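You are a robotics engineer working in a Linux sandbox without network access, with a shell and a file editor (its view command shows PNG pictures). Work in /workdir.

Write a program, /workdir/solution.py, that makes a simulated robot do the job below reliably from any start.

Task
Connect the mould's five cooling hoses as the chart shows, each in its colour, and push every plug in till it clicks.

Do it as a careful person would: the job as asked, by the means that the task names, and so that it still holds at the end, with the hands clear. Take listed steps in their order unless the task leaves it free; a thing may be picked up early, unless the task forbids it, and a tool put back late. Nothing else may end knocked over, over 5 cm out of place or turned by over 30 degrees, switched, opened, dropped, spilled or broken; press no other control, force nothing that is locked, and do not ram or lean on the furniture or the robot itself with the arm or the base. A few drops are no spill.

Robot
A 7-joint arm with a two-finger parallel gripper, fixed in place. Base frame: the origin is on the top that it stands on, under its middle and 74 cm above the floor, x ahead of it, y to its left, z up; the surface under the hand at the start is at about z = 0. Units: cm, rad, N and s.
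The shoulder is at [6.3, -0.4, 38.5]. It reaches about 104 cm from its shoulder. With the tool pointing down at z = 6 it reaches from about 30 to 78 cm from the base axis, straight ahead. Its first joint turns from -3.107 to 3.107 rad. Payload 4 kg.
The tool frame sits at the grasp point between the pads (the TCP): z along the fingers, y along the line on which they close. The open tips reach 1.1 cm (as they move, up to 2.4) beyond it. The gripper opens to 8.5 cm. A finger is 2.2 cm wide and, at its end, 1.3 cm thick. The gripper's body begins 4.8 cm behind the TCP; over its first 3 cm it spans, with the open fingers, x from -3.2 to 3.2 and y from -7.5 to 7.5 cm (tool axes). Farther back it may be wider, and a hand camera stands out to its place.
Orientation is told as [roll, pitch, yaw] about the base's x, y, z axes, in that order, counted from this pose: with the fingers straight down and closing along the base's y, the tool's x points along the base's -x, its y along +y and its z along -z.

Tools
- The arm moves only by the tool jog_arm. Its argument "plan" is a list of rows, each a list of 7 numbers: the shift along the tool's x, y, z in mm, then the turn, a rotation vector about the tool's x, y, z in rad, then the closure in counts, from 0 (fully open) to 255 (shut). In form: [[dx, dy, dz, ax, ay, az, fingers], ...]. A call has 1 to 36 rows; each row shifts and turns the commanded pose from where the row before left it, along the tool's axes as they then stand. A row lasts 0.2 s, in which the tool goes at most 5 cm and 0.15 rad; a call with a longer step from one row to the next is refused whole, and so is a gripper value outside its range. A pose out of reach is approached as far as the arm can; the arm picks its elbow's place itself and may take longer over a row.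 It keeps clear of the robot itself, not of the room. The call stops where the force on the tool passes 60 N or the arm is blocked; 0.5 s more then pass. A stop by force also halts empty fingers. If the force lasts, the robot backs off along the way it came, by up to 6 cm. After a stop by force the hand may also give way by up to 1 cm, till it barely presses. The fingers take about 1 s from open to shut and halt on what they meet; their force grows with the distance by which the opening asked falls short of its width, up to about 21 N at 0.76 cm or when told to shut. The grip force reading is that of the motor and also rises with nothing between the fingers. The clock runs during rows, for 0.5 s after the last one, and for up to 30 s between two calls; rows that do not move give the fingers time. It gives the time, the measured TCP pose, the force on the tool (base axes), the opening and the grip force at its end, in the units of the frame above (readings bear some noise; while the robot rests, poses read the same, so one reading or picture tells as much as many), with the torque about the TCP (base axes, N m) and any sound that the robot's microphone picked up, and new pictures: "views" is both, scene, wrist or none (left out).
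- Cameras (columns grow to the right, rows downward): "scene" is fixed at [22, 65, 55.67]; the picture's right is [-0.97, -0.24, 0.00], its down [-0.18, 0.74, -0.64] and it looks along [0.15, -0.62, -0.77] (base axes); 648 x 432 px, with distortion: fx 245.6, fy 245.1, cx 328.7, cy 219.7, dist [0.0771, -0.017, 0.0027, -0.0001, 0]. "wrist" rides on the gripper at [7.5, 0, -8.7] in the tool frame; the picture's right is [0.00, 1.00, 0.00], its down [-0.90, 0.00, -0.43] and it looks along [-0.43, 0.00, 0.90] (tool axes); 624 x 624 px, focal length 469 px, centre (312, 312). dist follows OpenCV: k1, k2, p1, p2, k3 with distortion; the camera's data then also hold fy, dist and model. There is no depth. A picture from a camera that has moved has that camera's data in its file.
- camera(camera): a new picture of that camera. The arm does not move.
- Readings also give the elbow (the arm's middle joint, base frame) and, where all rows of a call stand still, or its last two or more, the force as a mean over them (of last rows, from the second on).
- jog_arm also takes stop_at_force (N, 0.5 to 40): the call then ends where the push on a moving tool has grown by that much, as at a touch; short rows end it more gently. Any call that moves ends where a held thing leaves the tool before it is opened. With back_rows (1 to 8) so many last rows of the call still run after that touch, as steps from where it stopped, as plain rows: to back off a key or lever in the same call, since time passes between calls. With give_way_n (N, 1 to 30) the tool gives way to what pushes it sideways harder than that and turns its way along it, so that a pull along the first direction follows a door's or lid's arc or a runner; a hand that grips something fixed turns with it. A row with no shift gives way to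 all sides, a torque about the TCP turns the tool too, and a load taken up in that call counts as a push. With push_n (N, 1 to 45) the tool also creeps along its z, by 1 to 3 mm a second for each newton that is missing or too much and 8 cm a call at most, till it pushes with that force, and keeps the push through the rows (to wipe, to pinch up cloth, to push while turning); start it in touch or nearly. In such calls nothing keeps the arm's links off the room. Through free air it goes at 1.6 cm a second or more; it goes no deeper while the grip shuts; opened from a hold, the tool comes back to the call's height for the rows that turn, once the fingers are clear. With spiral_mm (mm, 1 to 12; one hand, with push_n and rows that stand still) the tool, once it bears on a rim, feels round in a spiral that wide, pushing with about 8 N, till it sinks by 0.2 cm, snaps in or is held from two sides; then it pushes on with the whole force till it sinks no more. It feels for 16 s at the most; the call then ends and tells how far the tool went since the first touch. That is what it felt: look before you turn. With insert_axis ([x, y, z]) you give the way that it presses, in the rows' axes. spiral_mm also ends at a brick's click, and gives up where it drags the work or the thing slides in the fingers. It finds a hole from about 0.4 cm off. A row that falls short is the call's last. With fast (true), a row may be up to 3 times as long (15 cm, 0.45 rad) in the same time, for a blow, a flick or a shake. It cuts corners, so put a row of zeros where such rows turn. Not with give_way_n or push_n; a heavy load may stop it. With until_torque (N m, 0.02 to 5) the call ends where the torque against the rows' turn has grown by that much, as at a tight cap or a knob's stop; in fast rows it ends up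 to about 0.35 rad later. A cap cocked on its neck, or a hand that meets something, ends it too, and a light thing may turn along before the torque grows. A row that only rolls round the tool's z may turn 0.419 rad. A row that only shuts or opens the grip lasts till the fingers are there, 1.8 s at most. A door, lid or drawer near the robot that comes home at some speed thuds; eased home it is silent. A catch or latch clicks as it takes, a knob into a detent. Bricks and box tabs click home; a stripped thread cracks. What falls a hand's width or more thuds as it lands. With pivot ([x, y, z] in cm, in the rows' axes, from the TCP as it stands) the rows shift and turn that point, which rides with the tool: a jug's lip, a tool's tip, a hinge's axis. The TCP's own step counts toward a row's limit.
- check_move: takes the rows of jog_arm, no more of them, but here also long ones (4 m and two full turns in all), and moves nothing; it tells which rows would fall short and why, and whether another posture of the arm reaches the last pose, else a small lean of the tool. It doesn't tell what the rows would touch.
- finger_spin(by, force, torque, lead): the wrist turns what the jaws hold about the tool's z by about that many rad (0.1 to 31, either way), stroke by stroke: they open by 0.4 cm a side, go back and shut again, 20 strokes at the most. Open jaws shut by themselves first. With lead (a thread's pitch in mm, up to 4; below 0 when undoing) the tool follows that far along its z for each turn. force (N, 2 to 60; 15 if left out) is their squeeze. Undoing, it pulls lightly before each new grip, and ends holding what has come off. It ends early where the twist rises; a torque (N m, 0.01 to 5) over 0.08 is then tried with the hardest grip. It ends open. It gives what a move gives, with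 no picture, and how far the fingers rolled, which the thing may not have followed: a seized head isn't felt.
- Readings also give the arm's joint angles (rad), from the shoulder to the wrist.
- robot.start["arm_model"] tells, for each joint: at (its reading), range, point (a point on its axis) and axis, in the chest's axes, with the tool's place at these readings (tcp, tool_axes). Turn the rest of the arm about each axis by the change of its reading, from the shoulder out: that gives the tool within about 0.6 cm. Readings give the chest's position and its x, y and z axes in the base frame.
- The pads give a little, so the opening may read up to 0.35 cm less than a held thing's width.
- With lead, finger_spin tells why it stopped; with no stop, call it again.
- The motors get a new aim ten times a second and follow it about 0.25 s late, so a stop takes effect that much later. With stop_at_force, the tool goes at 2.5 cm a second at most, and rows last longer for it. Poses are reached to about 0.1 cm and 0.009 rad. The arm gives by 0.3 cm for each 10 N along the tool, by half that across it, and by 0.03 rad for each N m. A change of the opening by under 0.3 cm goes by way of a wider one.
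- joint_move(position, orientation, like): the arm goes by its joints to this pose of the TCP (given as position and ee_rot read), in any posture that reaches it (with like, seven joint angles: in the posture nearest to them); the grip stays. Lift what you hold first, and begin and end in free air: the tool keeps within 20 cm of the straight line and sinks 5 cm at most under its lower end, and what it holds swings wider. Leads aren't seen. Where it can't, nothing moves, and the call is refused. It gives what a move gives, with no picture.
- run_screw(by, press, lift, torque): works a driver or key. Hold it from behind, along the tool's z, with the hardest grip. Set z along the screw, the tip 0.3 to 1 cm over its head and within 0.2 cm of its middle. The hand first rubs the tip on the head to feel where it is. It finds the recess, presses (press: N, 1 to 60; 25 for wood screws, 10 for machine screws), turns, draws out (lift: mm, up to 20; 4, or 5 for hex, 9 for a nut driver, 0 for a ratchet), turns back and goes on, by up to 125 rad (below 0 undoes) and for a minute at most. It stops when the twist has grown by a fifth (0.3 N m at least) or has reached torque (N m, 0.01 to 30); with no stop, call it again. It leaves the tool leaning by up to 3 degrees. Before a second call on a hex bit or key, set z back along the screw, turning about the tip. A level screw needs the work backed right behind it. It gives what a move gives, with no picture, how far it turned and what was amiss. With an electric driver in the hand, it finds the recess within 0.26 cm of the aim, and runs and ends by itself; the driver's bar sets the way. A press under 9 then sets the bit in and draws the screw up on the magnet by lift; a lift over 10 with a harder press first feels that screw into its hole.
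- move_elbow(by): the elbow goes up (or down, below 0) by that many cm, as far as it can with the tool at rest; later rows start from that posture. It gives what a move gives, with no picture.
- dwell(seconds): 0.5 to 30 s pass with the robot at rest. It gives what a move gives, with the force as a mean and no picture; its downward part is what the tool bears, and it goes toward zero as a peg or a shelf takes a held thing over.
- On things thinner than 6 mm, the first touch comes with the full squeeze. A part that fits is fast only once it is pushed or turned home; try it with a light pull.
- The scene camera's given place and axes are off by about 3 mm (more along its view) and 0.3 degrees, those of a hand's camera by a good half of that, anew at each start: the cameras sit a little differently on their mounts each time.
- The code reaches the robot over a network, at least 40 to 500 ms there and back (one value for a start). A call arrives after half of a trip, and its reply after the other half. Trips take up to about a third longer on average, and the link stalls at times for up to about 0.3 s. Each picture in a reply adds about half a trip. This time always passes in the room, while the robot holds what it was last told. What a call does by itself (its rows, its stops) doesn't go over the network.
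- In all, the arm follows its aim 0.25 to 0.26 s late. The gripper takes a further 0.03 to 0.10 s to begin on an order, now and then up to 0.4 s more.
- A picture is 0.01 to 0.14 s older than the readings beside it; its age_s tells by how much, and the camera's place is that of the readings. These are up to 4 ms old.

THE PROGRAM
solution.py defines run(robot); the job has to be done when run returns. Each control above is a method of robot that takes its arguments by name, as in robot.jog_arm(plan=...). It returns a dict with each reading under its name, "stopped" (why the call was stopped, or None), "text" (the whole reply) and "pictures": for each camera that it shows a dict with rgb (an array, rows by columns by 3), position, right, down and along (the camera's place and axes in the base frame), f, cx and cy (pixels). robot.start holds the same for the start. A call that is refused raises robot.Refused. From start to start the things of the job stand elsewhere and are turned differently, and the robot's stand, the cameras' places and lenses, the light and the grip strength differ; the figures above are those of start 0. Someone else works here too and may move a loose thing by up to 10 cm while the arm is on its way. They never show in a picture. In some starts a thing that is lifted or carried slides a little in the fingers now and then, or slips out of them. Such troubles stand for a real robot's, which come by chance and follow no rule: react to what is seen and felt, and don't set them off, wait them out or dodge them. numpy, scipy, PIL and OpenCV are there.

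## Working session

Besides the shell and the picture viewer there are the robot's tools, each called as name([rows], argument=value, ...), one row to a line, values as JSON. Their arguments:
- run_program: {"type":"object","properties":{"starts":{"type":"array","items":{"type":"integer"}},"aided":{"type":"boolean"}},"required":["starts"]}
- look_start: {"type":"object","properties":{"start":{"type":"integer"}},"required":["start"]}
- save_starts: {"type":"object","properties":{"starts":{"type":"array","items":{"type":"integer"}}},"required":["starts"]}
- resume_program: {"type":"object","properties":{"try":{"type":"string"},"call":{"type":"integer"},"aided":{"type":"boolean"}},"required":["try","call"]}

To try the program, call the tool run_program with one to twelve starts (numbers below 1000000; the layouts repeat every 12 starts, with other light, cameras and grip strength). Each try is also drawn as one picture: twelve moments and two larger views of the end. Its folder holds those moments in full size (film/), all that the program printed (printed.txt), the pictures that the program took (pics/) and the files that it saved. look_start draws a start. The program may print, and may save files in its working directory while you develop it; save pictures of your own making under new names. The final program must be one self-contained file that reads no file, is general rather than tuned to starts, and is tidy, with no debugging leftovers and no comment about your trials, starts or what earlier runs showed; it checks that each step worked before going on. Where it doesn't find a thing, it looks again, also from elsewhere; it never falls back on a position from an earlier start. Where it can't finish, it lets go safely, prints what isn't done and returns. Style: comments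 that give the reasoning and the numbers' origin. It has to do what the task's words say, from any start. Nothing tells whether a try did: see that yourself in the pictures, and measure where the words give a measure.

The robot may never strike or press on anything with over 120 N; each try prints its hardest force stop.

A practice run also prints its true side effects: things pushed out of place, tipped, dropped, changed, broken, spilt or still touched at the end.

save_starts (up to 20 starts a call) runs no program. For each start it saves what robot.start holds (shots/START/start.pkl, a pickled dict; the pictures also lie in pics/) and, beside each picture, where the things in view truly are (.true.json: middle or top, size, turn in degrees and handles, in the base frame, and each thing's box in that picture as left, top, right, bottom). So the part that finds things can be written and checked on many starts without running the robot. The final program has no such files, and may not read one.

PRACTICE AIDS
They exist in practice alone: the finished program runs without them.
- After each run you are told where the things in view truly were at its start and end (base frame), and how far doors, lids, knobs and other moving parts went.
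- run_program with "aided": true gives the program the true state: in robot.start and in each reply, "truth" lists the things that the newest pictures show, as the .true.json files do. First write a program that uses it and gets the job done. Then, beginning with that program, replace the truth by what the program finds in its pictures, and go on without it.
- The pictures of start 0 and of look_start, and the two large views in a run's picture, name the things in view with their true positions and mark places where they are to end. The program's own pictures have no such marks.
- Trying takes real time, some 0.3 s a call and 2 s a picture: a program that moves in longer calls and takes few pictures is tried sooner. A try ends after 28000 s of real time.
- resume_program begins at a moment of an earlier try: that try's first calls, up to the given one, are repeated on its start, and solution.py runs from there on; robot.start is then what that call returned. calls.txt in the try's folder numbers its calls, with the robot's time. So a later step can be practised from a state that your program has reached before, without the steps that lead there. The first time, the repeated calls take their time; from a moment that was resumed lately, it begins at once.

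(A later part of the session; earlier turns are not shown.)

```bash
cd /workdir; cat dev/p3_view.py dev/p5_hold.py
```

```text
# ---------------------------------------------------------------- pictures

def ramp(x, zero, one):
    return np.clip((x - zero) / (one - zero), 0, 1)


def lookup(image, uv):
    """Bilinear values of an image at pixel positions; 0 outside it."""
    flat = np.zeros((-(-uv[..., 0].size // 1024) * 1024, 2), np.float32)
    flat[:uv[..., 0].size] = np.clip(uv.reshape(-1, 2), -9, 9999)
    values = cv2.remap(image, flat.reshape(-1, 1024, 2), None, cv2.INTER_LINEAR)
    return values.reshape(len(flat), -1)[:uv[..., 0].size].reshape(uv.shape[:-1] + image.shape[2:])


class View:
    """A picture of the hand camera: its place, and how much each pixel is of each colour."""

    def __init__(self, picture, mount, opening):
        self.given = (np.array(picture["position"], float), Rotation.from_matrix(
            np.column_stack([picture["right"], picture["down"], picture["along"]])).as_matrix())
        self.f = picture["f"]
        self.age = picture.get("age_s")  # DEBUG
        self.centre = np.array([picture["cx"], picture["cy"]]) - 0.5
        self.size = np.array(picture["rgb"].shape[1::-1])
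        self.correct(mount.error)
        self.open, self.sight = self.clear_of_fingers(mount, opening), None
        rgb = cv2.GaussianBlur(picture["rgb"].astype(np.float32), (0, 0), 0.6) / 255
        # The bench is grey, so the weakly coloured pixels tell the cast and the exposure.
        top = rgb.max(2)
        grey = (top - rgb.min(2) < 0.22 * top) & (top > 0.2) & (top < 0.95) & (self.open > 0)
        cast = np.median(rgb[grey], axis=0) if grey.sum() > 500 else np.full(3, 0.6, np.float32)
        self.rgb = np.minimum(rgb * (cast.mean() / cast), np.maximum(rgb, cast.mean() / cast.max()))
        r, g, b = np.moveaxis(self.rgb, -1, 0)
        top = self.rgb.max(2) + 0.04
        red = ramp((r - np.maximum(g, b)) / top, 0.22, 0.46)
        blue = ramp((b - r) / top, 0.26, 0.52)
        brass = ramp((np.minimum(r, 1.15 * g) - b) / top, 0.09, 0.26) * ramp(g / (r + 0.01), 0.5, 0.66)
        black = ramp(top / cast.mean(), 0.74, 0.5) * (1 - np.maximum(np.maximum(red, blue), brass))
        self.maps = {"red": red, "blue": blue, "black": black, "brass": brass}
        for name, image in self.maps.items():
            self.maps[name] = (image * self.open).astype(np.float32)
        # Brass as round blobs, with the highlights on it filled in.
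        filled = cv2.morphologyEx(self.maps["brass"], cv2.MORPH_CLOSE, np.ones((7, 7)))
        self.maps["fitting"] = cv2.GaussianBlur(filled, (0, 0), 2.5)

    def correct(self, error):
        eye, axes = self.given
        self.eye, self.axes = eye + axes @ error[:3], axes @ spin(error[3:])

    def clear_of_fingers(self, mount, opening):
        mask = np.ones(self.size[::-1], np.uint8)
        balls = HAND_BALLS[:0] if opening is None else np.r_[finger_balls(opening), HAND_BALLS[:2]]
        for (x, y, depth), radius in zip((balls[:, :3] - mount.place) @ mount.axes, balls[:, 3]):
            if depth > 4:
                u, v = self.centre + self.f * np.array([x, y]) / depth
                cv2.circle(mask, (int(u), int(v)), int(self.f * (radius + 0.4) / depth), 0, -1)
        return mask.astype(np.float32)

    def depth(self, points):
        return (points - self.eye) @ self.axes[:, 2]

    def project(self, points):
        local = (points - self.eye) @ self.axes
        return self.centre + self.f * local[..., :2] / np.maximum(local[..., 2:], 1.0)

    def rays(self, uv):
        xy = (np.asarray(uv, float) - self.centre) / self.f
        return unit(np.concatenate([xy, np.ones_like(xy[..., :1])], -1) @ self.axes.T)

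    def on_level(self, uv, z):
        ray = self.rays(uv)
        return self.eye + ray * (z - self.eye[2]) / np.minimum(ray[..., 2:], -0.05)

    def at(self, name, points):
        return lookup(self.maps[name], self.project(points))

    def hide_behind(self, blocks):
        """Note for each pixel how deep the camera sees before it meets one of the blocks."""
        rays = self.rays(np.stack(np.meshgrid(*(np.arange(1, n, 3) for n in self.size)), -1))
        far = np.full(rays.shape[:2], 999.0)
        for centre, half, axes, _ in blocks:
            faces = (np.array([-half, half]) - (self.eye - centre) @ axes) / (rays @ axes + 1e-9)[..., None, :]
            enter, leave = faces.min(-2).max(-1), faces.max(-2).min(-1)
            far = np.where((enter < leave) & (enter > 0), np.minimum(far, enter), far)
        self.sight = cv2.resize((far * (rays @ self.axes[:, 2])).astype(np.float32), tuple(self.size),
                                interpolation=cv2.INTER_NEAREST)

    def shows(self, points, uv=None):
        uv = self.project(points) if uv is None else uv
        seen = lookup(self.open, uv)
        return seen if self.sight is None else seen * (self.depth(points) < lookup(self.sight, uv) + 0.3)


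class Mount:
    """Where the camera sits on the tool, and the error of that: a shift and a turn."""

    def __init__(self, arm, picture):
        self.place = arm.R.T @ (np.array(picture["position"]) - arm.p)
        axes = np.column_stack([picture["right"], picture["down"], picture["along"]])
        self.axes = Rotation.from_matrix(arm.R.T @ axes).as_matrix()
        self.error = np.zeros(6)

    def poses(self, eyes, targets, downs):
        """Tool poses that aim the camera at the targets, the picture's foot towards downs."""
        along = unit(targets - eyes)
        down = across(downs, along)
        R = np.stack([np.cross(down, along), down, along + 0 * down], -1) @ self.axes.T
        return eyes - R @ self.place, R


# ---------------------------------------------------------------- the sockets

MANIFOLD_U = -25.0  # the manifold's middle from the mould's, near enough for a first look
SOCKET_PATTERN = {**MOULD, **{k: (u + MANIFOLD_U, v, z) for k, (u, v, z) in MANIFOLD.items()}}


def block_sockets(block, pose):
    x, y, yaw = pose
    return {name: spin(UP * yaw) @ at + (x, y, 0) for name, at in block.items()}


def ring_map(view, corner, cell, cells, z):
    """How much each cell of a level grid looks like a brass disc on other ground."""
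    x, y = np.meshgrid(*(corner[i] + cell * np.arange(cells) for i in (0, 1)))
    brass = view.at("brass", np.stack([x, y, np.full_like(x, z)], -1))
    k = np.arange(-math.ceil(2.4 / cell), math.ceil(2.4 / cell) + 1) * cell
    r = np.hypot(k[:, None], k)
    inner, outer = (r > 0.45) & (r < 1.0), (r > 1.7) & (r < 2.4)
    kernel = inner / inner.sum() - 1.5 * outer / outer.sum()
    return np.clip(cv2.filter2D(brass, -1, kernel.astype(np.float32)), 0, 0.6) / 0.6


def match_pattern(view, pattern, middle, span, yaws, slack):
    """The pose at which the most sockets of a pattern lie on brass discs, and its score."""
    cell = 0.25
    cells = int(2 * (span + 32) / cell)
    corner = np.asarray(middle[:2]) - (span + 32)
    wide = np.ones((2 * int(slack / cell) + 1,) * 2, np.uint8)
    rings = {z: cv2.dilate(ring_map(view, corner, cell, cells, z), wide)
             for z in {at[2] for at in pattern.values()}}
    stride, edge, best = (2 if slack else 1), int(32 / cell), (-1.0, None)
    for yaw in yaws:
        total = 0.0
        for name, at in block_sockets(pattern, (0, 0, yaw)).items():
            i, j = np.round(at[:2] / cell).astype(int) + edge
            ring = rings[pattern[name][2]]
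            total = total + ring[j:j + cells - 2 * edge:stride, i:i + cells - 2 * edge:stride]
        row, column = np.unravel_index(total.argmax(), total.shape)
        if total.max() > best[0]:
            best = (total.max(), (*(corner + cell * (edge + stride * np.array([column, row]))), yaw))
    return best[1], best[0] / len(pattern)


def sight_station(view):
    """The mould's pose, to about 2 cm, from the pattern of all ten sockets, and a score of 0 to 1."""
    middle = view.on_level(view.centre, 9.0)
    return match_pattern(view, SOCKET_PATTERN, middle, 45, np.radians(np.arange(0, 360, 2)), 0.5)


def sight_block(views, block, pose):
    """A block's pose to about 0.5 cm. From aside, the sockets' flanks would pass for their mouths,
    so it is taken from the picture that looks down on them most squarely."""
    mouths = np.array(list(block_sockets(block, pose).values()))
    view = max(views, key=lambda view: (view.shows(mouths) * unit(view.eye - mouths)[:, 2]).sum())
    return match_pattern(view, block, pose, 3, pose[2] + np.radians(np.arange(-8, 8.1, 1)), 0)[0]


def find_bore(view, guess, span):
    """The pixel at the middle of a socket's bore, or None where it isn't plainly seen.

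    Seen square on, a bore mirrors the lamp; only those that show dark are used."""
    rim = heading(np.linspace(0, 2 * math.pi, 24, endpoint=False))
    if view.shows(guess + 1.3 * rim).min() < 0.9:
        return None
    k = np.linspace(-span, span, 2 * int(span / 0.05) + 1)
    centres = guess + np.stack(np.meshgrid(k, k, [0.0]), -1).reshape(-1, 1, 3)
    inside, outside = (lookup(view.rgb[..., 0], view.project(centres + r * rim)) for r in (0.25, 0.62))
    best = (np.percentile(outside, 15, axis=1) - np.percentile(inside, 85, axis=1)).argmax()
    dark, light, middle = np.median(inside[best]), np.percentile(outside[best], 15), centres[best, 0]
    if light < 1.4 * dark + 0.05 or view.at("brass", middle + 0.7 * rim).mean() < 0.35:
        return None
    # Along each spoke, the edge is where the bore has turned half as light as its surround.
    radii = np.linspace(0.2, 0.62, 22)
    for _ in range(2):
        spokes = lookup(view.rgb[..., 0], view.project(middle + radii[:, None, None] * rim))
        level = (spokes - dark) / np.maximum(spokes[-4:].mean(0) - dark, 0.05)
        edge = radii[0] + (radii[1] - radii[0]) * ramp(level, 0.7, 0.3).sum(0)
        middle = middle + 2 * (edge[:, None] * rim).mean(0)
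    return view.project(middle) if edge.std() < 0.05 and abs(edge.mean() - BORE_RADIUS) < 0.1 else None


def calibrate(views, mould, manifold):
    """Fit the camera's mounting error and both blocks' poses to the bores in all views.

    Gives the error, the poses, the sockets, and the name of each sighted bore that fits."""
    def sockets(x):
        found = {**block_sockets(MOULD, x[6:9]), **block_sockets(MANIFOLD, x[9:12])}
        return {name: at + UP * x[12] for name, at in found.items()}

    def misses(x, marks):
        for view in views:
            view.correct(x[:6])
        at = sockets(x)
        return np.array([views[i].project(at[name]) - uv for i, name, uv in marks]).reshape(-1, 2)

    # The mount is said to be off by about 0.2 cm and 0.003 rad; that holds what the views leave free.
    spread = np.r_[[0.25] * 3, [0.005] * 3, [99] * 6, 0.15]
    x = first = np.r_[np.zeros(6), mould, manifold, 0.0]
    for span in (1.0, 0.4):
        marks = [(i, name, uv) for i, view in enumerate(views) for name, at in sockets(x).items()
                 for uv in [find_bore(view, at, span)] if uv is not None]
        x = least_squares(lambda y: np.r_[misses(y, marks).ravel() / 0.5, (y - first) / spread], x,
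                          loss="soft_l1", x_scale=np.minimum(spread, 0.1)).x
        off = norm(misses(x, marks))
    fitting = [name for (_, name, _), miss in zip(marks, off) if miss < 2.0]
    log('calibrate', len(marks), len(fitting), 'rms %.2f' % np.sqrt(np.mean(np.minimum(off, 2) ** 2)), 'err', x[:3], x[3:6] * 1000, 'dz %.2f' % x[12])
    return x[:6], x[6:9], x[9:12], sockets(x), fitting


# ---------------------------------------------------------------- ways to hold

# The pads are 2.2 cm wide and end 2.35 cm beyond the TCP when nearly shut. On a leaning
# hand this corner of them is the one that reaches down round a plug.
PAD_CORNER = np.array([-1.1, 0.0, 2.35])
READY = 2.3  # the opening on the way in: 0.4 cm to spare on each side of a sleeve
PLUG_GRIP, HOSE_GRIP = 2 * SLEEVE_RADIUS, 2 * HOSE_RADIUS
LEANS = np.radians([45, 35, 55, 25, 12, 0])  # of the fingers towards the tip, from square on
ROLLS = np.radians(np.r_[0:360:15, -6, 6])  # round the plug, from straight above


def holds(room, points, axes, leans, rolls, deepest):
    """Tool poses that put the pads on a round thing at one of the points, clear of what it lies on.

    Gives the poses, and for each its point's index, its lean and how far the pads reach
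    past the thing's axis."""
    index, lean, roll = (grid.ravel() for grid in np.meshgrid(np.arange(len(points)), leans, rolls))
    axis, cos, sin = axes[index], np.cos(lean)[:, None], np.sin(lean)[:, None]
    below = across(-UP + [1e-3, 0, 0], axis)
    inward = below * np.cos(roll)[:, None] + np.cross(axis, below) * np.sin(roll)[:, None]
    x, z = axis * cos - inward * sin, axis * sin + inward * cos
    R = np.stack([x, np.cross(z, x), z], -1)
    # The pads' other corner may lead by 1.5 cm at most, or it would land on the socket, and
    # where they touch the plug by 0.85 cm, or they would bear on its hex.
    touching = np.minimum(2.2 * cos, 0.75 * cos / np.maximum(sin, 1e-3))
    p = points[index] + axis * np.minimum(0, np.minimum(1.5 - 2.2 * cos, 0.85 - touching)) - R @ PAD_CORNER
    corners = np.array([(x, y * (READY / 2 + 1.3), PAD_CORNER[2]) for x in (-1.1, 1.1) for y in (-1, 1)])
    corners, steep = place(corners, p, R), np.maximum(-inward[:, 2], 1e-3)
    depth = np.minimum(deepest, (corners[..., 2].min(1) - 0.13) / steep)
    depth += np.minimum(0, room.distance(corners + (inward * depth[:, None])[:, None]).min(1) - 0.13) / steep
    fits = depth > 0.2
    return (p + inward * depth[:, None])[fits], R[fits], index[fits], lean[fits], depth[fits]


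def crowding(room, p, R, grace=0.0):
    """A price for what is near the hand as it comes in along its fingers; infinite if it can't.

    grace is taken off the gaps that are needed."""
    fingers = finger_balls(READY)
    between = np.array([(x, y, z, 0.5) for x in (-0.5, 0.5) for y in (-0.6, 0.6) for z in (0.7, 1.7)])
    balls = np.r_[between, fingers, HAND_BALLS]
    pads = balls[:, 3] < 0.7
    centres = place(balls, p[:, None] - np.array([[0.0], [1.2], [3.0], [7.0]]) * R[:, None, :, 2], R[:, None])
    # The pads are placed to a millimetre or two, and are meant to come down to the bench.
    hard = (np.minimum(room.distance(centres) + 0.45 * pads, centres[..., 2] + 0.9 * pads) - balls[:, 3]).min((1, 2))
    soft = room.hose_gap(centres, balls[:, 3]).min(1)
    # The hand may brush a hose aside, but the pads mustn't land on one or take it in.
    pinched, brushed = soft[:, pads].min(1), soft[:, ~pads].min(1)
    price = 2 * np.maximum(0, 1.2 - hard) + 4 * np.maximum(0, 0.4 - pinched) + np.maximum(0, 0.8 - brushed)
    return np.where((hard + grace > 0.3) & (pinched + grace > -0.15) & (brushed + grace > -2.0), price, np.inf)


def plug_holds(room, plug, leans=LEANS, rolls=ROLLS, grace=0.0):
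    """The clear holds on a plug's sleeve that let it be stood in a socket, the best first."""
    p, R, _, lean, depth = holds(room, plug.at(2.2)[None], plug.axis[None], leans, rolls, 0.7)
    # At 45 degrees the hand clears the bench when taking the plug and the block when seating it.
    price = crowding(room, p, R, grace) + 5 * np.maximum(0, 0.6 - depth) + 2 * np.abs(lean - LEANS[0])
    order = [i for i in np.argsort(price) if price[i] < np.inf and depth[i] + grace > 0.35]
    return p[order], R[order], price[order], lean[order]


def centred(held):
    """A plug in the tool's frame, brought into the plane between the pads as they do."""
    return Plug(held.colour, held.back * [1, 0, 1], held.axis * [1, 0, 1])


def stood_up(held, headings):
    """The tool's axes that point a held plug down, the fingers towards each of the headings."""
    inward = across(UP, held.axis)
    own = np.column_stack([held.axis, inward, np.cross(held.axis, inward)])
    flat = heading(headings)
    return np.stack([0 * flat - UP, flat, np.cross(-UP, flat)], -1) @ own.T
```

```bash
cd /workdir; cat dev/p4_plug.py
```

```text
# ---------------------------------------------------------------- plugs in pictures

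class Plug:
    """A plug's colour, the point where the hose enters it, and its axis towards the tip."""

    def __init__(self, colour, back, axis, score=0.0, socket=None):
        self.colour, self.back, self.axis = colour, np.asarray(back, float), unit(axis)
        self.score, self.socket = score, socket

    def moved(self, p, R):
        return Plug(self.colour, p + R @ self.back, R @ self.axis, self.score, self.socket)

    def in_tool(self, p, R):
        return self.moved(-R.T @ p, R.T)

    def at(self, s):
        return self.back + np.multiply.outer(s, self.axis)

    def apart(self, other):
        ends = np.array([0.0, PLUG_LENGTH])
        return norm(self.at(ends) - other.at(ends)).max()


def outline():
    """Points on the edges of a plug as a camera sees it. Each row holds the place (along the
    plug, sideways, towards the camera), the outward normal (along, sideways) and a weight."""
    def flank(s, radius, weight=1.0):
        return [(s, side * radius, 0, 0, side, weight) for side in (-1, 1)]

    def ring(s, radius, angles, out, weight):
        return [(s, radius * math.sin(a), radius * math.cos(a), out, 0, weight) for a in angles]

    sleeve = [row for s in (0.9, 1.5, 2.1, 2.7) for row in flank(s, SLEEVE_RADIUS)]
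    sleeve += flank(0.3, 0.65) + flank(-0.4, HOSE_RADIUS)
    sleeve += ring(SLEEVE_END, SLEEVE_RADIUS, (-0.7, -0.3, 0.3, 0.7), 1, 1.5)
    sleeve += ring(0.0, 0.58, (-1.1, -0.5, 0.5, 1.1), -1, 1.0)
    brass = flank(3.7, HEX_RADIUS, 0.5) + flank(4.5, NIPPLE_RADIUS) + flank(5.0, NIPPLE_RADIUS)
    brass += ring(SLEEVE_END, SLEEVE_RADIUS, (-0.7, 0.7), -1, 0.5)
    brass += ring(PLUG_LENGTH, 0.3, (-0.5, 0.5), 1, 2.0)
    return np.array(sleeve + brass), len(sleeve)


OUTLINE, SLEEVE_ROWS = outline()


def plug_scores(views, colour, back, axis, reach, sharp=0.0):
    """How well plug poses fit the pictures, from 0 to 1.

    Colours are compared reach cm inside and outside the outline. Highlights and reflections
    blur those, so a share of the score (sharp) can go to any step in the raw picture."""
    s, side, near, out_s, out_side, weight = OUTLINE.T
    total, count = 0.0, 0.0
    for view in views:
        ray = unit(back + 2.7 * axis - view.eye)
        sideways = unit(np.cross(axis, ray))
        # A tip that points at the camera shows its far rim in outline.
        lift = near * np.where(s == PLUG_LENGTH, np.sign(dot(ray, axis))[:, None], 1)
        frame = np.stack([axis, sideways, np.cross(axis, sideways)], 1)
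        points = back[:, None] + np.stack([s + 0 * lift, side + 0 * lift, lift], -1) @ frame
        uv = view.project(points)
        normal = view.project(points + 0.1 * np.c_[out_s, out_side, 0 * s] @ frame) - uv
        length = norm(normal)[..., None] + 1e-6
        step = normal / length * np.maximum(1.2, 10 * reach * length)
        both = np.stack([uv - step, uv + step])
        inside, outside = np.concatenate([lookup(view.maps[colour], both[:, :, :SLEEVE_ROWS]),
                                          lookup(view.maps["brass"], both[:, :, SLEEVE_ROWS:])], -1)
        fit = inside - outside
        if sharp:
            inside, outside = lookup(view.rgb, np.stack([uv - normal / length, uv + normal / length]))
            contrast = norm(inside - outside) / (norm(inside + outside) + 0.15)
            fit = (1 - sharp) * fit + sharp * 1.5 * contrast / (contrast + 0.15)
        seen = weight * view.shows(points, uv) / weight.sum()
        total, count = total + (seen * fit).sum(1), count + seen.sum(1)
    return total / np.maximum(count, min(2, len(views)))


def climb(score, x, spread, rounds, rng):
    """Random search for the best score near x, narrowing as the best samples gather."""
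    scatter = np.diag(spread)
    for _ in range(rounds):
        tries = x + rng.standard_normal((100, len(x))) @ scatter
        best = tries[np.argsort(-score(tries))[:14]]
        steps, x = best - x, best.mean(0)
        scatter = np.linalg.cholesky(0.7 * steps.T @ steps / 14 + 0.3 * scatter.T @ scatter).T
    return x


def fit_plug(views, plug, stages):
    """Refine a plug's pose. A stage is (reach, sharp) for plug_scores and a search radius."""
    rng = np.random.default_rng(0)
    views = [view for view in views if view.shows(plug.at(np.array([0.0, 2.7, 5.0]))).any()] or views
    for reach, sharp, radius in stages:
        middle, axis, turns = plug.at(2.7), plug.axis, np.array(square_to(plug.axis))

        def pose(x):
            tilted = unit(axis + x[:, 3:] @ turns)
            return middle + x[:, :3] - 2.7 * tilted, tilted

        def score(x):
            back, tilted = pose(x)
            sunk = np.maximum(0, 0.7 - back[:, 2] - tilted[:, 2] * np.array([[0.75], [HEX_END]])).max(0)
            return plug_scores(views, plug.colour, back, tilted, reach, sharp) - 0.5 * sunk

        back, axis = pose(climb(score, np.zeros(5), radius * np.array([1, 1, 1, 0.4, 0.4]), 6, rng)[None])
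        plug = Plug(plug.colour, back[0], axis[0])
    plug.score = plug_scores(views, plug.colour, plug.back[None], plug.axis[None], 0.25)[0]
    return plug


ROUGH = ((0.35, 0.0, 0.5), (0.15, 0.0, 0.2))
FINE = ((0.4, 0.0, 0.6), (0.15, 0.0, 0.2), (0.1, 0.6, 0.07))


def fit_held(view, plug, R):
    """Refine the pose of a plug between the pads, which leave it only their own plane.

    One picture tells its distance by its length, but its tilt only faintly, so it is taken
    to have stayed as it was unless the picture says otherwise."""
    rng, flat = np.random.default_rng(0), R[:, 1]
    frame = np.array([plug.axis, np.cross(flat, plug.axis), flat])

    def pose(x):
        axis = unit(plug.axis + x[:, 3:] @ frame[1:])
        return plug.at(2.2) + x[:, :3] @ frame - 2.2 * axis, axis

    def score(x, reach, sharp):
        unlikely = np.log1p((x / [0.4, 0.12, 0.12, 0.015, 0.03]) ** 2).sum(1)
        return plug_scores([view], plug.colour, *pose(x), reach, sharp) - 0.012 * unlikely

    slides = np.arange(-2.0, 2.1, 0.1)[:, None] * np.eye(5)[0]
    x = slides[score(slides, 0.3, 0.0).argmax()]
    for reach, sharp, radius in ((0.25, 0.0, 0.3), (0.12, 0.5, 0.2), (0.1, 0.75, 0.1)):
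        x = climb(lambda y: score(y, reach, sharp), x, radius * np.array([0.6, 1, 0.3, 0.3, 0.1]), 9, rng)
    back, axis = pose(x[None])
    return Plug(plug.colour, back[0], axis[0], plug_scores([view], plug.colour, back, axis, 0.25)[0])


def sphere(count):
    """Directions spread evenly on a spiral."""
    z = 1 - (2 * np.arange(count) + 1) / count
    return heading(2.39996 * np.arange(count)) * np.sqrt(1 - z * z)[:, None] + z[:, None] * UP


def share(views, name, points):
    """The part of the pictures showing these points in which they are of that colour."""
    seen = np.array([view.shows(points) for view in views])
    return (seen * [view.at(name, points) for view in views]).sum(0) / np.maximum(seen.sum(0), 2)


def plug_guesses(views, sockets):
    """Rough plug poses, the best first: brass that the pictures agree on, a sleeve behind it."""
    spots = [np.zeros((0, 3))]
    for view in views:
        blobs = view.maps["fitting"]
        peaks = np.argwhere((blobs > 0.45) & (blobs == cv2.dilate(blobs, np.ones((9, 9)))))[:150, ::-1]
        if len(peaks):
            along = view.on_level(peaks[:, None], np.arange(0.75, 25, 0.3)[:, None])
            spots.append(along[np.arange(len(peaks)), share(views, "fitting", along).argmax(1)])
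    spots = np.concatenate(spots)
    spots = spots[norm((spots[:, None] - (sockets - UP)) * [1, 1, 0.8]).min(-1) > 1.5]
    if not len(spots):
        return []
    agreed, kept = share(views, "fitting", spots), []
    for i in np.argsort(-agreed):
        if agreed[i] > 0.3 and (not kept or norm(spots[kept] - spots[i]).min() > 0.7):
            kept.append(i)
    spots, axes, guesses = spots[kept[:120]], sphere(200), []
    behind = spots[:, None, None] - axes[:, None] * np.array([[1.8], [3.0]])
    for colour in COLOURS if kept else ():
        sleeve = (share(views, colour, behind) * (behind[..., 2] > 0.1)).mean(-1)
        spot, way = np.nonzero((sleeve > 0.45) & (sleeve >= np.sort(sleeve, 1)[:, -6, None]))
        if len(spot):
            spot, way, s = np.tile(spot, 3), np.tile(way, 3), np.repeat([3.5, 4.1, 4.7], len(spot))
            back = spots[spot] - s[:, None] * axes[way]
            scores = plug_scores(views, colour, back, axes[way], 0.45)
            best = [max(np.flatnonzero(spot == i), key=scores.__getitem__) for i in set(spot)]
            guesses += [Plug(colour, back[i], axes[way[i]], scores[i]) for i in best if scores[i] > 0.22]
    return sorted(guesses, key=lambda guess: -guess.score)


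# ---------------------------------------------------------------- hoses in pictures

STRIDE = 1.5  # of a traced hose
SURE = 0.42  # a hose that is plain in the pictures comes to a price of 0.1 to 0.3, a lost one to over 0.5


def trail_maps(view):
    """For each colour, the price of a hose's centre line at each pixel: 0 on the middle of a
    thin stripe of it, 1 on plain ground, between on wide fields and under other hoses."""
    masks = {c: cv2.morphologyEx((view.maps[c] > 0.5).astype(np.uint8), cv2.MORPH_CLOSE, np.ones((3, 3)))
             for c in COLOURS}
    anything = cv2.dilate(np.maximum.reduce([*masks.values(), view.maps["fitting"] > 0.3]), np.ones((3, 3)))
    for colour, mask in masks.items():
        inside = cv2.distanceTransform(mask, cv2.DIST_L2, 5)
        outside = cv2.distanceTransform(1 - mask, cv2.DIST_L2, 5)
        widest = cv2.dilate(inside, np.ones((13, 13)))
        price = np.where(mask, 0.4 * (1 - inside / np.maximum(widest, 1)), np.minimum(0.4 + outside / 8, 1))
        price = np.where(mask & (widest > 12), 0.35, np.where(anything, np.minimum(price, 0.6), price))
        view.maps[colour + " trail"] = cv2.GaussianBlur(price.astype(np.float32), (0, 0), 1.0)


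def trail_price(views, colour, points):
    total, count = 0.0, 0.0
    for view in views:
        uv = view.project(points)
        seen = view.shows(points, uv)
        total, count = total + seen * lookup(view.maps[colour + " trail"], uv), count + seen
    # What fewer than two pictures show is neither ruled out nor confirmed.
    missing = np.maximum(0, 2.2 - count)
    return (total + 0.7 * missing) / (count + missing)


def rank_in_cell(keys):
    """For each row, how many earlier rows round to the same whole numbers."""
    cells = np.round(keys).astype(np.int64) @ (997 ** np.arange(keys.shape[1]))
    order = np.argsort(cells, kind="stable")
    rank = np.empty(len(cells), int)
    rank[order] = np.arange(len(cells)) - np.searchsorted(cells[order], cells[order])
    return rank


def trace(views, plug, room, goal=None):
    """Follow the hose from a plug for its whole length, keeping the best ways at each stride.

    goal is the far plug, if known. Gives the ways, each running two strides on into the
    far plug, and their mean prices."""
    rng = np.random.default_rng(0)
    ways, heads, bends, prices = plug.back[None, None], -plug.axis[None], np.zeros((1, 3)), np.zeros(1)
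    strides = round(HOSE_LENGTH[plug.colour] / STRIDE)
    stride = HOSE_LENGTH[plug.colour] / strides
    for left in range(strides - 1, -3, -1):
        parent = np.repeat(np.arange(len(ways)), max(8, 2400 // len(ways)))
        # A springy hose changes its bend but slowly.
        change = rng.standard_normal((len(parent), 3)) * rng.choice([0.08, 0.25], (len(parent), 1))
        head = unit(heads[parent] + 0.7 * bends[parent] + change)
        bend, point = head - heads[parent], ways[parent, -1] + head * stride
        price = prices[parent] + trail_price(views, plug.colour, point)
        price += 0.6 * dot(bend, bend) + 1.4 * norm(bend - 0.7 * bends[parent]) ** 2
        price += 2 * np.maximum(0, 0.3 - np.minimum(point[:, 2], room.distance(point) + 0.5))
        price += 0.2 * np.maximum(0, point[:, 2] - 14 - 0.4 * HOSE_LENGTH[plug.colour])  # no arch is higher
        ahead = np.maximum(0, norm(point - goal.back) - stride * abs(left) - 1.5) if goal else 0.0
        # No place may hold many ways, so that both branches at a crossing live on.
        keep = np.argsort(price + ahead)
        keep = keep[rank_in_cell(np.c_[point / 0.3, head / 0.25][keep]) == 0]
        keep = keep[rank_in_cell(point[keep] / 1.5) < 20][:300]
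        ways = np.concatenate([ways[parent[keep]], point[keep, None]], 1)
        heads, bends, prices = head[keep], bend[keep], price[keep]
    return ways, prices / (strides + 2)


class Hose:
    """A hose as the pictures show it: its centre line, a Plug at either end (a seated one
    first), a price that tells how poorly they show it, and the share of it that they bear out."""

    def __init__(self, line, plugs, price, shown=1.0):
        self.line, self.plugs, self.price, self.shown = line, plugs, price, shown
        self.colour, self.seated = plugs[0].colour, sum(plug.socket is not None for plug in plugs)
        self.plain = price < SURE and min(plug.score for plug in plugs) > 0.45
        self.curled = norm(line[-1] - line[0]) < 0.55 * HOSE_LENGTH[self.colour] and not self.seated

    def moved(self, p, R):
        return Hose(self.line @ R.T + p, [plug.moved(p, R) for plug in self.plugs], self.price)

    def spine(self):
        """Points about a stride apart from sleeve to sleeve, as many for all hoses of a colour."""
        line = resample(np.r_[[self.plugs[0].at(2.2)], self.line, [self.plugs[1].at(2.2)]], 0.1)
        return line[np.linspace(0, len(line) - 1, round(HOSE_LENGTH[self.colour] / STRIDE) + 4).astype(int)]

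    def tangents(self):
        return unit(np.gradient(self.spine(), axis=0))

    def body(self):
        """Balls (x, y, z, radius) that fill the hose and its plugs."""
        s = np.array([0.6, 1.3, 2.0, 2.7, 3.5, 4.3, 5.0])
        line = resample(self.line, 0.5)
        return np.concatenate([np.c_[line, np.full(len(line), HOSE_RADIUS)]] + [
            np.c_[plug.at(s), np.where(s < HEX_END, 0.8, NIPPLE_RADIUS)] for plug in self.plugs])


def seated(colour, name, sockets):
    """The plug that is home in a socket: its hex rests on the mouth."""
    return Plug(colour, sockets[name] + HEX_END * UP, -UP, 0.85, name)


def curve(plugs, bulge):
    """A hose that leaves both plugs in line with them, as a Bezier curve; bulge sets its length."""
    t = np.linspace(0, 1, 25)[:, None]
    a, b, c, d = plugs[0].back, plugs[0].at(-bulge), plugs[1].at(-bulge), plugs[1].back
    return (1 - t) ** 3 * a + 3 * t * (1 - t) * ((1 - t) * b + t * c) + t ** 3 * d


def guessed(plugs):
    """The hose between two plugs as it would run by itself."""
    length = HOSE_LENGTH[plugs[0].colour]
    lines = [curve(plugs, bulge) for bulge in np.linspace(0.1, 0.8, 22) * length]
    return Hose(min(lines, key=lambda line: abs(norm(np.diff(line, axis=0)).sum() - length)), plugs, 0.5)


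def drooping(plug, way):
    """The hose from a seated plug as it would come to rest towards a level direction."""
    span, dip = TAIL[plug.colour]
    back = plug.back * [1, 1, 0] + span * way + (0.8 + 5 * math.sin(dip)) * UP
    return guessed([plug, Plug(plug.colour, back, way * math.cos(dip) - UP * math.sin(dip))])


def loose_plugs(views, sockets):
    tried, plugs = [], []
    for guess in plug_guesses(views, sockets):
        if len(tried) < 22 and not (any(p.colour == guess.colour and p.apart(guess) < 1.5 for p in tried) or any(
                p.score > 0.7 and norm(p.at(3.8) - guess.at(3.8)) < 1.2 for p in tried)):
            tried.append(fit_plug(views, guess, ROUGH))
    for plug in sorted(tried, key=lambda p: -p.score):
        if plug.score > 0.4 and all(norm(plug.at(3.8) - other.at(3.8)) > 1.1 for other in plugs):
            plugs.append(plug)
    return plugs


def far_plug(views, colour, ways, prices):
    """The plug that best ends one of the traced ways; its score is 0 where none is seen."""
    # The strides don't measure the length exactly, so it may sit a little either way.
    way, shift = np.repeat(np.arange(len(ways)), 5), np.tile([-1.6, -0.8, 0, 0.8, 1.6], len(ways))
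    axis = unit(ways[way, -1] - ways[way, -3])
    back = ways[way, -3] + shift[:, None] * axis
    best = (plug_scores(views, colour, back, axis, 0.45) - 4 * prices[way]).argmax()
    far = fit_plug(views, Plug(colour, back[best], axis[best]), ROUGH)
    return far if far.score > 0.3 else Plug(colour, ways[way[best], -3], axis[best])


def hose_options(views, room, plug, ends, known):
    """The hose from a plug to each of the ends that it may have; known if there is but one."""
    ways, prices = trace(views, plug, room, ends[0] if known else None)
    if not known:
        far = far_plug(views, plug.colour, ways, prices)
        ends = ends + [far] * all(far.apart(end) > 2 for end in ends)
    for end in ends:
        miss = np.maximum(0, norm(ways[:, -3] - end.back) - 1.2) + norm(unit(ways[:, -1] - ways[:, -3]) - end.axis)
        best = (prices + 0.05 * miss).argmin()
        if miss[best] < 4:
            line = np.r_[ways[best, :-3], [end.back]]
            price = prices[best] + 0.05 * miss[best] + 0.2 * (1.7 - plug.score - end.score)
            shown = np.cumsum(0.45 - trail_price(views, plug.colour, line)).argmax() / (len(line) - 1)
            yield Hose(line[::-1], [end, plug], price) if end.socket else Hose(line, [plug, end], price, shown)


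def seen_again(views, hose):
    """A hose of the last look, priced by the new pictures; a fresh trace is to be preferred."""
    plugs = [plug if plug.socket else fit_plug(views, plug, ROUGH[1:]) for plug in hose.plugs]
    price = trail_price(views, hose.colour, hose.line).mean() + 0.2 * (1.7 - sum(plug.score for plug in plugs)) + 0.12
    return Hose(hose.line, plugs, min(price, 0.48) if hose.seated == 2 else price)


def find_hoses(views, room, sockets, home, before):
    """All hoses that the pictures show; home names the sockets that have their plugs."""
    def gain(choice):
        total = sum(0.6 + 0.3 * hose.seated - hose.price for hose in choice)
        for one, other in itertools.combinations(choice, 2):
            if any(norm(a.at(2.7) - b.at(2.7)) < 1.1 for a in one.plugs for b in other.plugs):
                return -1.0
            total -= 0.4 * np.mean(cKDTree(resample(one.line, 0.3)).query(other.line)[0] < 0.5)
        return total

    def names(plugs):
        return {plug.socket for plug in plugs if plug.socket}

    plugs, hoses = loose_plugs(views, np.array(list(sockets.values()))), []
    for colour in COLOURS:
        lines = [[seated(colour, name, sockets) for name in line[1:] if name in home]
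                 for line in CHART if line[0] == colour]
        ends = [line[0] for line in lines if len(line) == 1]
        wanted = sum(2 - len(line) for line in lines)
        ends += [plug for plug in plugs if plug.colour == colour][:wanted + bool(wanted)]
        options = [seen_again(views, hose) for hose in before if hose.colour == colour
                   and (hose.plain or hose.seated == 2) and names(hose.plugs) in map(names, lines)]
        for line in lines:
            if len(line) == 2:
                options += [guessed(line), *hose_options(views, room, line[0], line[1:], True),
                            *hose_options(views, room, line[1], line[:1], True)]
        for plug in ends:
            partners = [end for end in ends if end is not plug and not (end.socket and plug.socket)]
            options += hose_options(views, room, plug, partners, False)
        choices = (choice for size in range(len(lines) + 1) for choice in itertools.combinations(options, size))
        # No more hoses can lie loose than the chart has lines not yet begun.
        hoses += max((choice for choice in choices if sum(not hose.seated for hose in choice) <= lines.count([])), key=gain)
    return hoses
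```

```bash
cd /workdir; cat dev/p6_station.py
```

```text
# ---------------------------------------------------------------- the station

class Station:
    """The mould and the manifold, found and measured, and the hoses round them as last seen."""

    # Camera places and what they aim at, in the mould's frame: two from the front and two from
    # above. The hoses run along u, so it is this difference that tells their height.
    VIEWS = (((-26, 33, 44), (-20, 8, 6)), ((-27, 3, 55), (-22, 11, 4)),
             ((5, 3, 55), (2, 11, 4)), ((5, 33, 44), (0, 8, 6)))
    MORE_VIEWS = (((22, 16, 48), (14, 6, 4)), ((-10, -10, 54), (-8, -4, 6)), ((-36, 20, 56), (-34, 8, 4)))
    # The bores show dark, and so can be measured, from 15 to 35 degrees off their axis.
    SOCKET_VIEWS = (((0, 17, 38), (-3, 0, 10)), ((-14, 3, 41), (-12, 0, 9)), ((-21, 16, 36), (-22, 0, 8)),
                    ((12, 8, 40), (0, 0, 10)), ((-32, 10, 38), (-22, 0, 8)))

    def __init__(self, arm):
        self.arm = arm
        self.mount = Mount(arm, arm.robot.start["pictures"]["wrist"])
        self.fixed = robot_room()
        self.blocks = Room()  # the big things among those, which hide what lies behind them
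        self.origin, self.axes, self.yaw = np.zeros(3), np.eye(3), 0.0
        self.sockets, self.hoses = {}, []
        self.home = set()  # the sockets whose plugs have clicked in
        self.edge = 0.0  # the bench is known to reach this far to the front

    def world(self, uvz):
        return self.origin + np.asarray(uvz, float) @ self.axes.T

    def local(self, points):
        return (points - self.origin) @ self.axes

    def room(self, without=None, near=None):
        """The room with the hoses in it, but for one of them or its part near a point."""
        bodies = [np.zeros((0, 4))]
        for hose in self.hoses:
            body = hose.body()
            if hose is not without:
                bodies.append(body)
            elif near is not None:
                bodies.append(body[norm(body[:, :3] - near) > 8])
        room = Room(self.fixed.boxes, np.concatenate(bodies))
        for name in self.home:
            room.add(self.sockets[name] + 2 * UP, (0, 0, 1.3), radius=HEX_RADIUS)
        return room

    def planner(self, opening, without=None, held=None, tether=None):
        return Planner(self.arm.kin, self.room(without), self.axes[:, 1], opening, held, tether)

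    def picture(self, fingers_hide=True):
        picture = self.arm.robot.camera(camera="wrist")["pictures"]["wrist"]
        view = View(picture, self.mount, self.arm.opening if fingers_hide else None)
        view.hide_behind(self.blocks.boxes)
        return view

    def look(self, eye, target, rolls=None):
        """A picture from near eye, as a list; it is empty if the arm can't get there."""
        outward = unit(eye * [1, 1, 0])
        side = np.cross(UP, outward)
        shifts = np.array([0 * UP, 7 * outward, -7 * outward, -14 * outward, 8 * unit(eye - target), 11 * side, -11 * side])
        rolls = np.arange(8) * math.pi / 4 if rolls is None else rolls
        shift, roll = np.repeat(shifts, len(rolls), 0), np.tile(rolls, len(shifts))
        p, R = self.mount.poses(eye + shift, target, heading(self.yaw + roll))
        planner = self.planner(WIDE)
        try:
            self.arm.travel(lambda start: planner.route(start, p, R, 0.03 * norm(shift) ** 2))
        except NoWay:
            log('no way to look from', self.local(eye))
            return []
        # Wide open, the fingers leave most of the picture free. Only up here can they catch no hose.
        if self.arm.opening < WIDE - 0.5:
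            self.arm.fingers(WIDE)
        return [self.picture()]

    def sweep(self, places):
        nearest = min(places, places[::-1], key=lambda order: norm(self.world(order[0][0]) - self.arm.p))
        return [view for eye, target in nearest for view in self.look(self.world(eye), self.world(target))]

    def lookouts(self):
        """The first picture, then others all round. The eye stays high above where the hand began."""
        yield View(self.arm.robot.start["pictures"]["wrist"], self.mount, WIDE)
        first = bearing(np.array(self.arm.robot.start["position"]))
        for turn, radius in ((0, 45), (-0.5, 55), (0.5, 55), (0, 70), (-1, 50), (1, 50), (-1.4, 45), (1.4, 45), (0, 30)):
            # The wall's place isn't known yet, so the arm mustn't go round behind its foot.
            self.fixed, self.blocks = robot_room(), Room()
            self.fixed.add(-60 * heading(first), (30, 150, 150), first)
            with contextlib.suppress(Stuck):
                yield from self.look(45 * heading(first + turn / 3) + 66 * UP, radius * heading(first + turn))

    def find(self):
        """Look round till the pattern of the sockets shows and can be measured; give the pictures."""
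        for view in self.lookouts():
            pose, score = sight_station(view)
            log('sighting %.2f' % score, np.array(pose))
            if score > 0.61:  # the mould's six sockets alone would fit either way round
                with contextlib.suppress(Stuck):
                    return self.measure(pose)
        raise Stuck("the mould wasn't found")

    def measure(self, mould):
        manifold = (*(mould[:2] + MANIFOLD_U * heading(mould[2])[:2]), mould[2])
        self.furnish(mould, manifold)
        views = self.sweep(self.VIEWS)
        if not views:
            raise NoWay("the arm can't get to where it sees the sockets")
        mould, manifold = sight_block(views, MOULD, mould), sight_block(views, MANIFOLD, manifold)
        for count, (eye, target) in enumerate(self.SOCKET_VIEWS, 1):
            # Different rolls tell the camera's mounting error from the blocks' places.
            views += self.look(self.world(eye), self.world(target), 2.1 * count + np.array([0, 0.7, -0.7]))
            if count >= 3:
                error, *poses, sockets, fitting = calibrate(views, mould, manifold)
                if all(sum(name in block for name in fitting) >= 6 for block in (MOULD, MANIFOLD)):
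                    self.mount.error, self.sockets = error, sockets
                    self.furnish(*poses)
                    return views
        raise Stuck("the sockets couldn't be measured")

    def furnish(self, mould, manifold):
        """Put the blocks into the room. Their sizes are measured with the hand camera."""
        self.origin, self.yaw, self.axes = np.r_[mould[:2], 0], mould[2], spin(UP * mould[2])
        room = self.fixed = robot_room()
        room.add(self.world((0.7, 0, 4.15)), (11.7, 5.6, 4.15), self.yaw)
        room.add(np.r_[manifold[:2], 2.9], (5.6, 5.0, 2.9), manifold[2])
        self.blocks = Room(room.boxes[:1] + room.boxes[-2:])
        for u in (-9.9, 11.3):
            room.add(self.world((u, 0, 4.2)), (1.1, 6.6, 4.2), self.yaw)  # the end plates
        room.add(self.world((-11.5, 0, 4.2)), (0.6, 3, 3), self.yaw)  # the locating ring
        room.add(self.world((-2.5, 5.9, 5.5)), (3.5, 0.4, 1.2), self.yaw)  # the latch
        room.add(np.r_[manifold[:2], 0.4], (7.5, 5.6, 0.4), manifold[2])  # the manifold's foot
        for at in {**block_sockets(MOULD, mould), **block_sockets(MANIFOLD, manifold)}.values():
            room.add(at - 2 * UP, (0.4, 0.4, 1.4), self.yaw, radius=0.6)
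        # The chart, 42 cm wide and 27 high, stands loose somewhere behind the mould.
        room.add(self.world((15, -25, 14)), (30, 18, 15), self.yaw)
        room.add(self.world((0, -60, 50)), (150, 17, 60), self.yaw)  # the wall

    def due(self):
        """The hoses that may come next, each with its empty sockets: one that is begun comes first."""
        begun = [line for line in CHART if len(self.home.intersection(line)) == 1]
        stages = ([line for line in stage if self.home.isdisjoint(line)] for stage in STAGES)
        return [(hose, [name for name in names if name not in self.home])
                for colour, *names in begun or next(filter(None, stages), []) for hose in self.hoses
                if hose.colour == colour and hose.seated < 2
                and self.home.intersection(names) == {hose.plugs[0].socket} - {None}]

    def survey(self, views=None, widely=False):
        """Trace all hoses: from more places if one is missing, from nearer if the next isn't plain."""
        views, before = views or self.sweep(self.VIEWS), self.hoses
        if not widely and len(views) > 2:
            self.read(views, before)
        if widely or len(views) <= 2 or len(self.hoses) < len(CHART):
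            views += self.sweep(self.MORE_VIEWS)
            if len(views) < 2:
                raise NoWay("the arm can't get to where it sees the hoses")
            self.read(views, before)
        # From either side, a plug shows against the bench rather than against the dark mould.
        for ways in (((-1, 0.5, 1.2), (1, 0.5, 1.2)), ((0, 1, 1), (0, -0.2, 1))):
            hoses = [hose for hose, _ in self.due()]
            if not hoses or any(hose.plain for hose in hoses):
                break
            hose = min(hoses, key=lambda hose: hose.price)
            spot = hose.line[min(len(hose.line) - 1, round(hose.shown * len(hose.line)) + 3)]
            for way in unit(ways) @ self.axes.T:
                views += self.look(spot + 34 * way, spot)
            self.read(views, before)

    def read(self, views, before):
        """Find the hoses in pictures, and check that no socket has lost its plug."""
        for name in sorted(self.home):
            if sum(find_bore(view, self.sockets[name], 0.3) is not None for view in views) >= 2:
                print(f"Socket {name} is empty again.")
                self.home.remove(name)
        for view in views:
            view.hide_behind(self.blocks.boxes)
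            trail_maps(view)
        # The coloured lines that feed the manifold come from the wall, where no loose hose can lie.
        self.hoses = [hose for hose in find_hoses(views, self.blocks, self.sockets, self.home, before)
                      if hose.seated or self.local(hose.line)[:, 1].min() > -22]
        self.edge = max([self.edge] + [v for hose in self.hoses if hose.plain
                                       for _, v, z in self.local(hose.line) if abs(z) < 1])
        log_hoses(self, views)

    def astray(self, hose):
        """Whether a hose's free part lies over or behind the blocks, whose fronts are at v = 5 to 6."""
        return self.local(hose.spine()[-6 * hose.seated:])[:, 1].min() < 3

    def covered(self, hose):
        """How far along a hose loose ones lie on it. Traced heights are good to about 0.3 cm,
        so a crossing that may be either way counts."""
        line, places = resample(hose.spine(), 0.3), []
        for other in self.hoses:
            if other is not hose and not other.seated and other.price < SURE + 0.1:
                points = resample(other.spine(), 0.3)
                apart, index = cKDTree(line[:, :2]).query(points[:, :2])
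                places += list(0.3 * index[(apart < 0.4) & (points[:, 2] - line[index, 2] > -0.2)])
        return places

    def tidy(self, hose):
        return hose.plain and not (hose.curled or self.astray(hose) or self.covered(hose))
```

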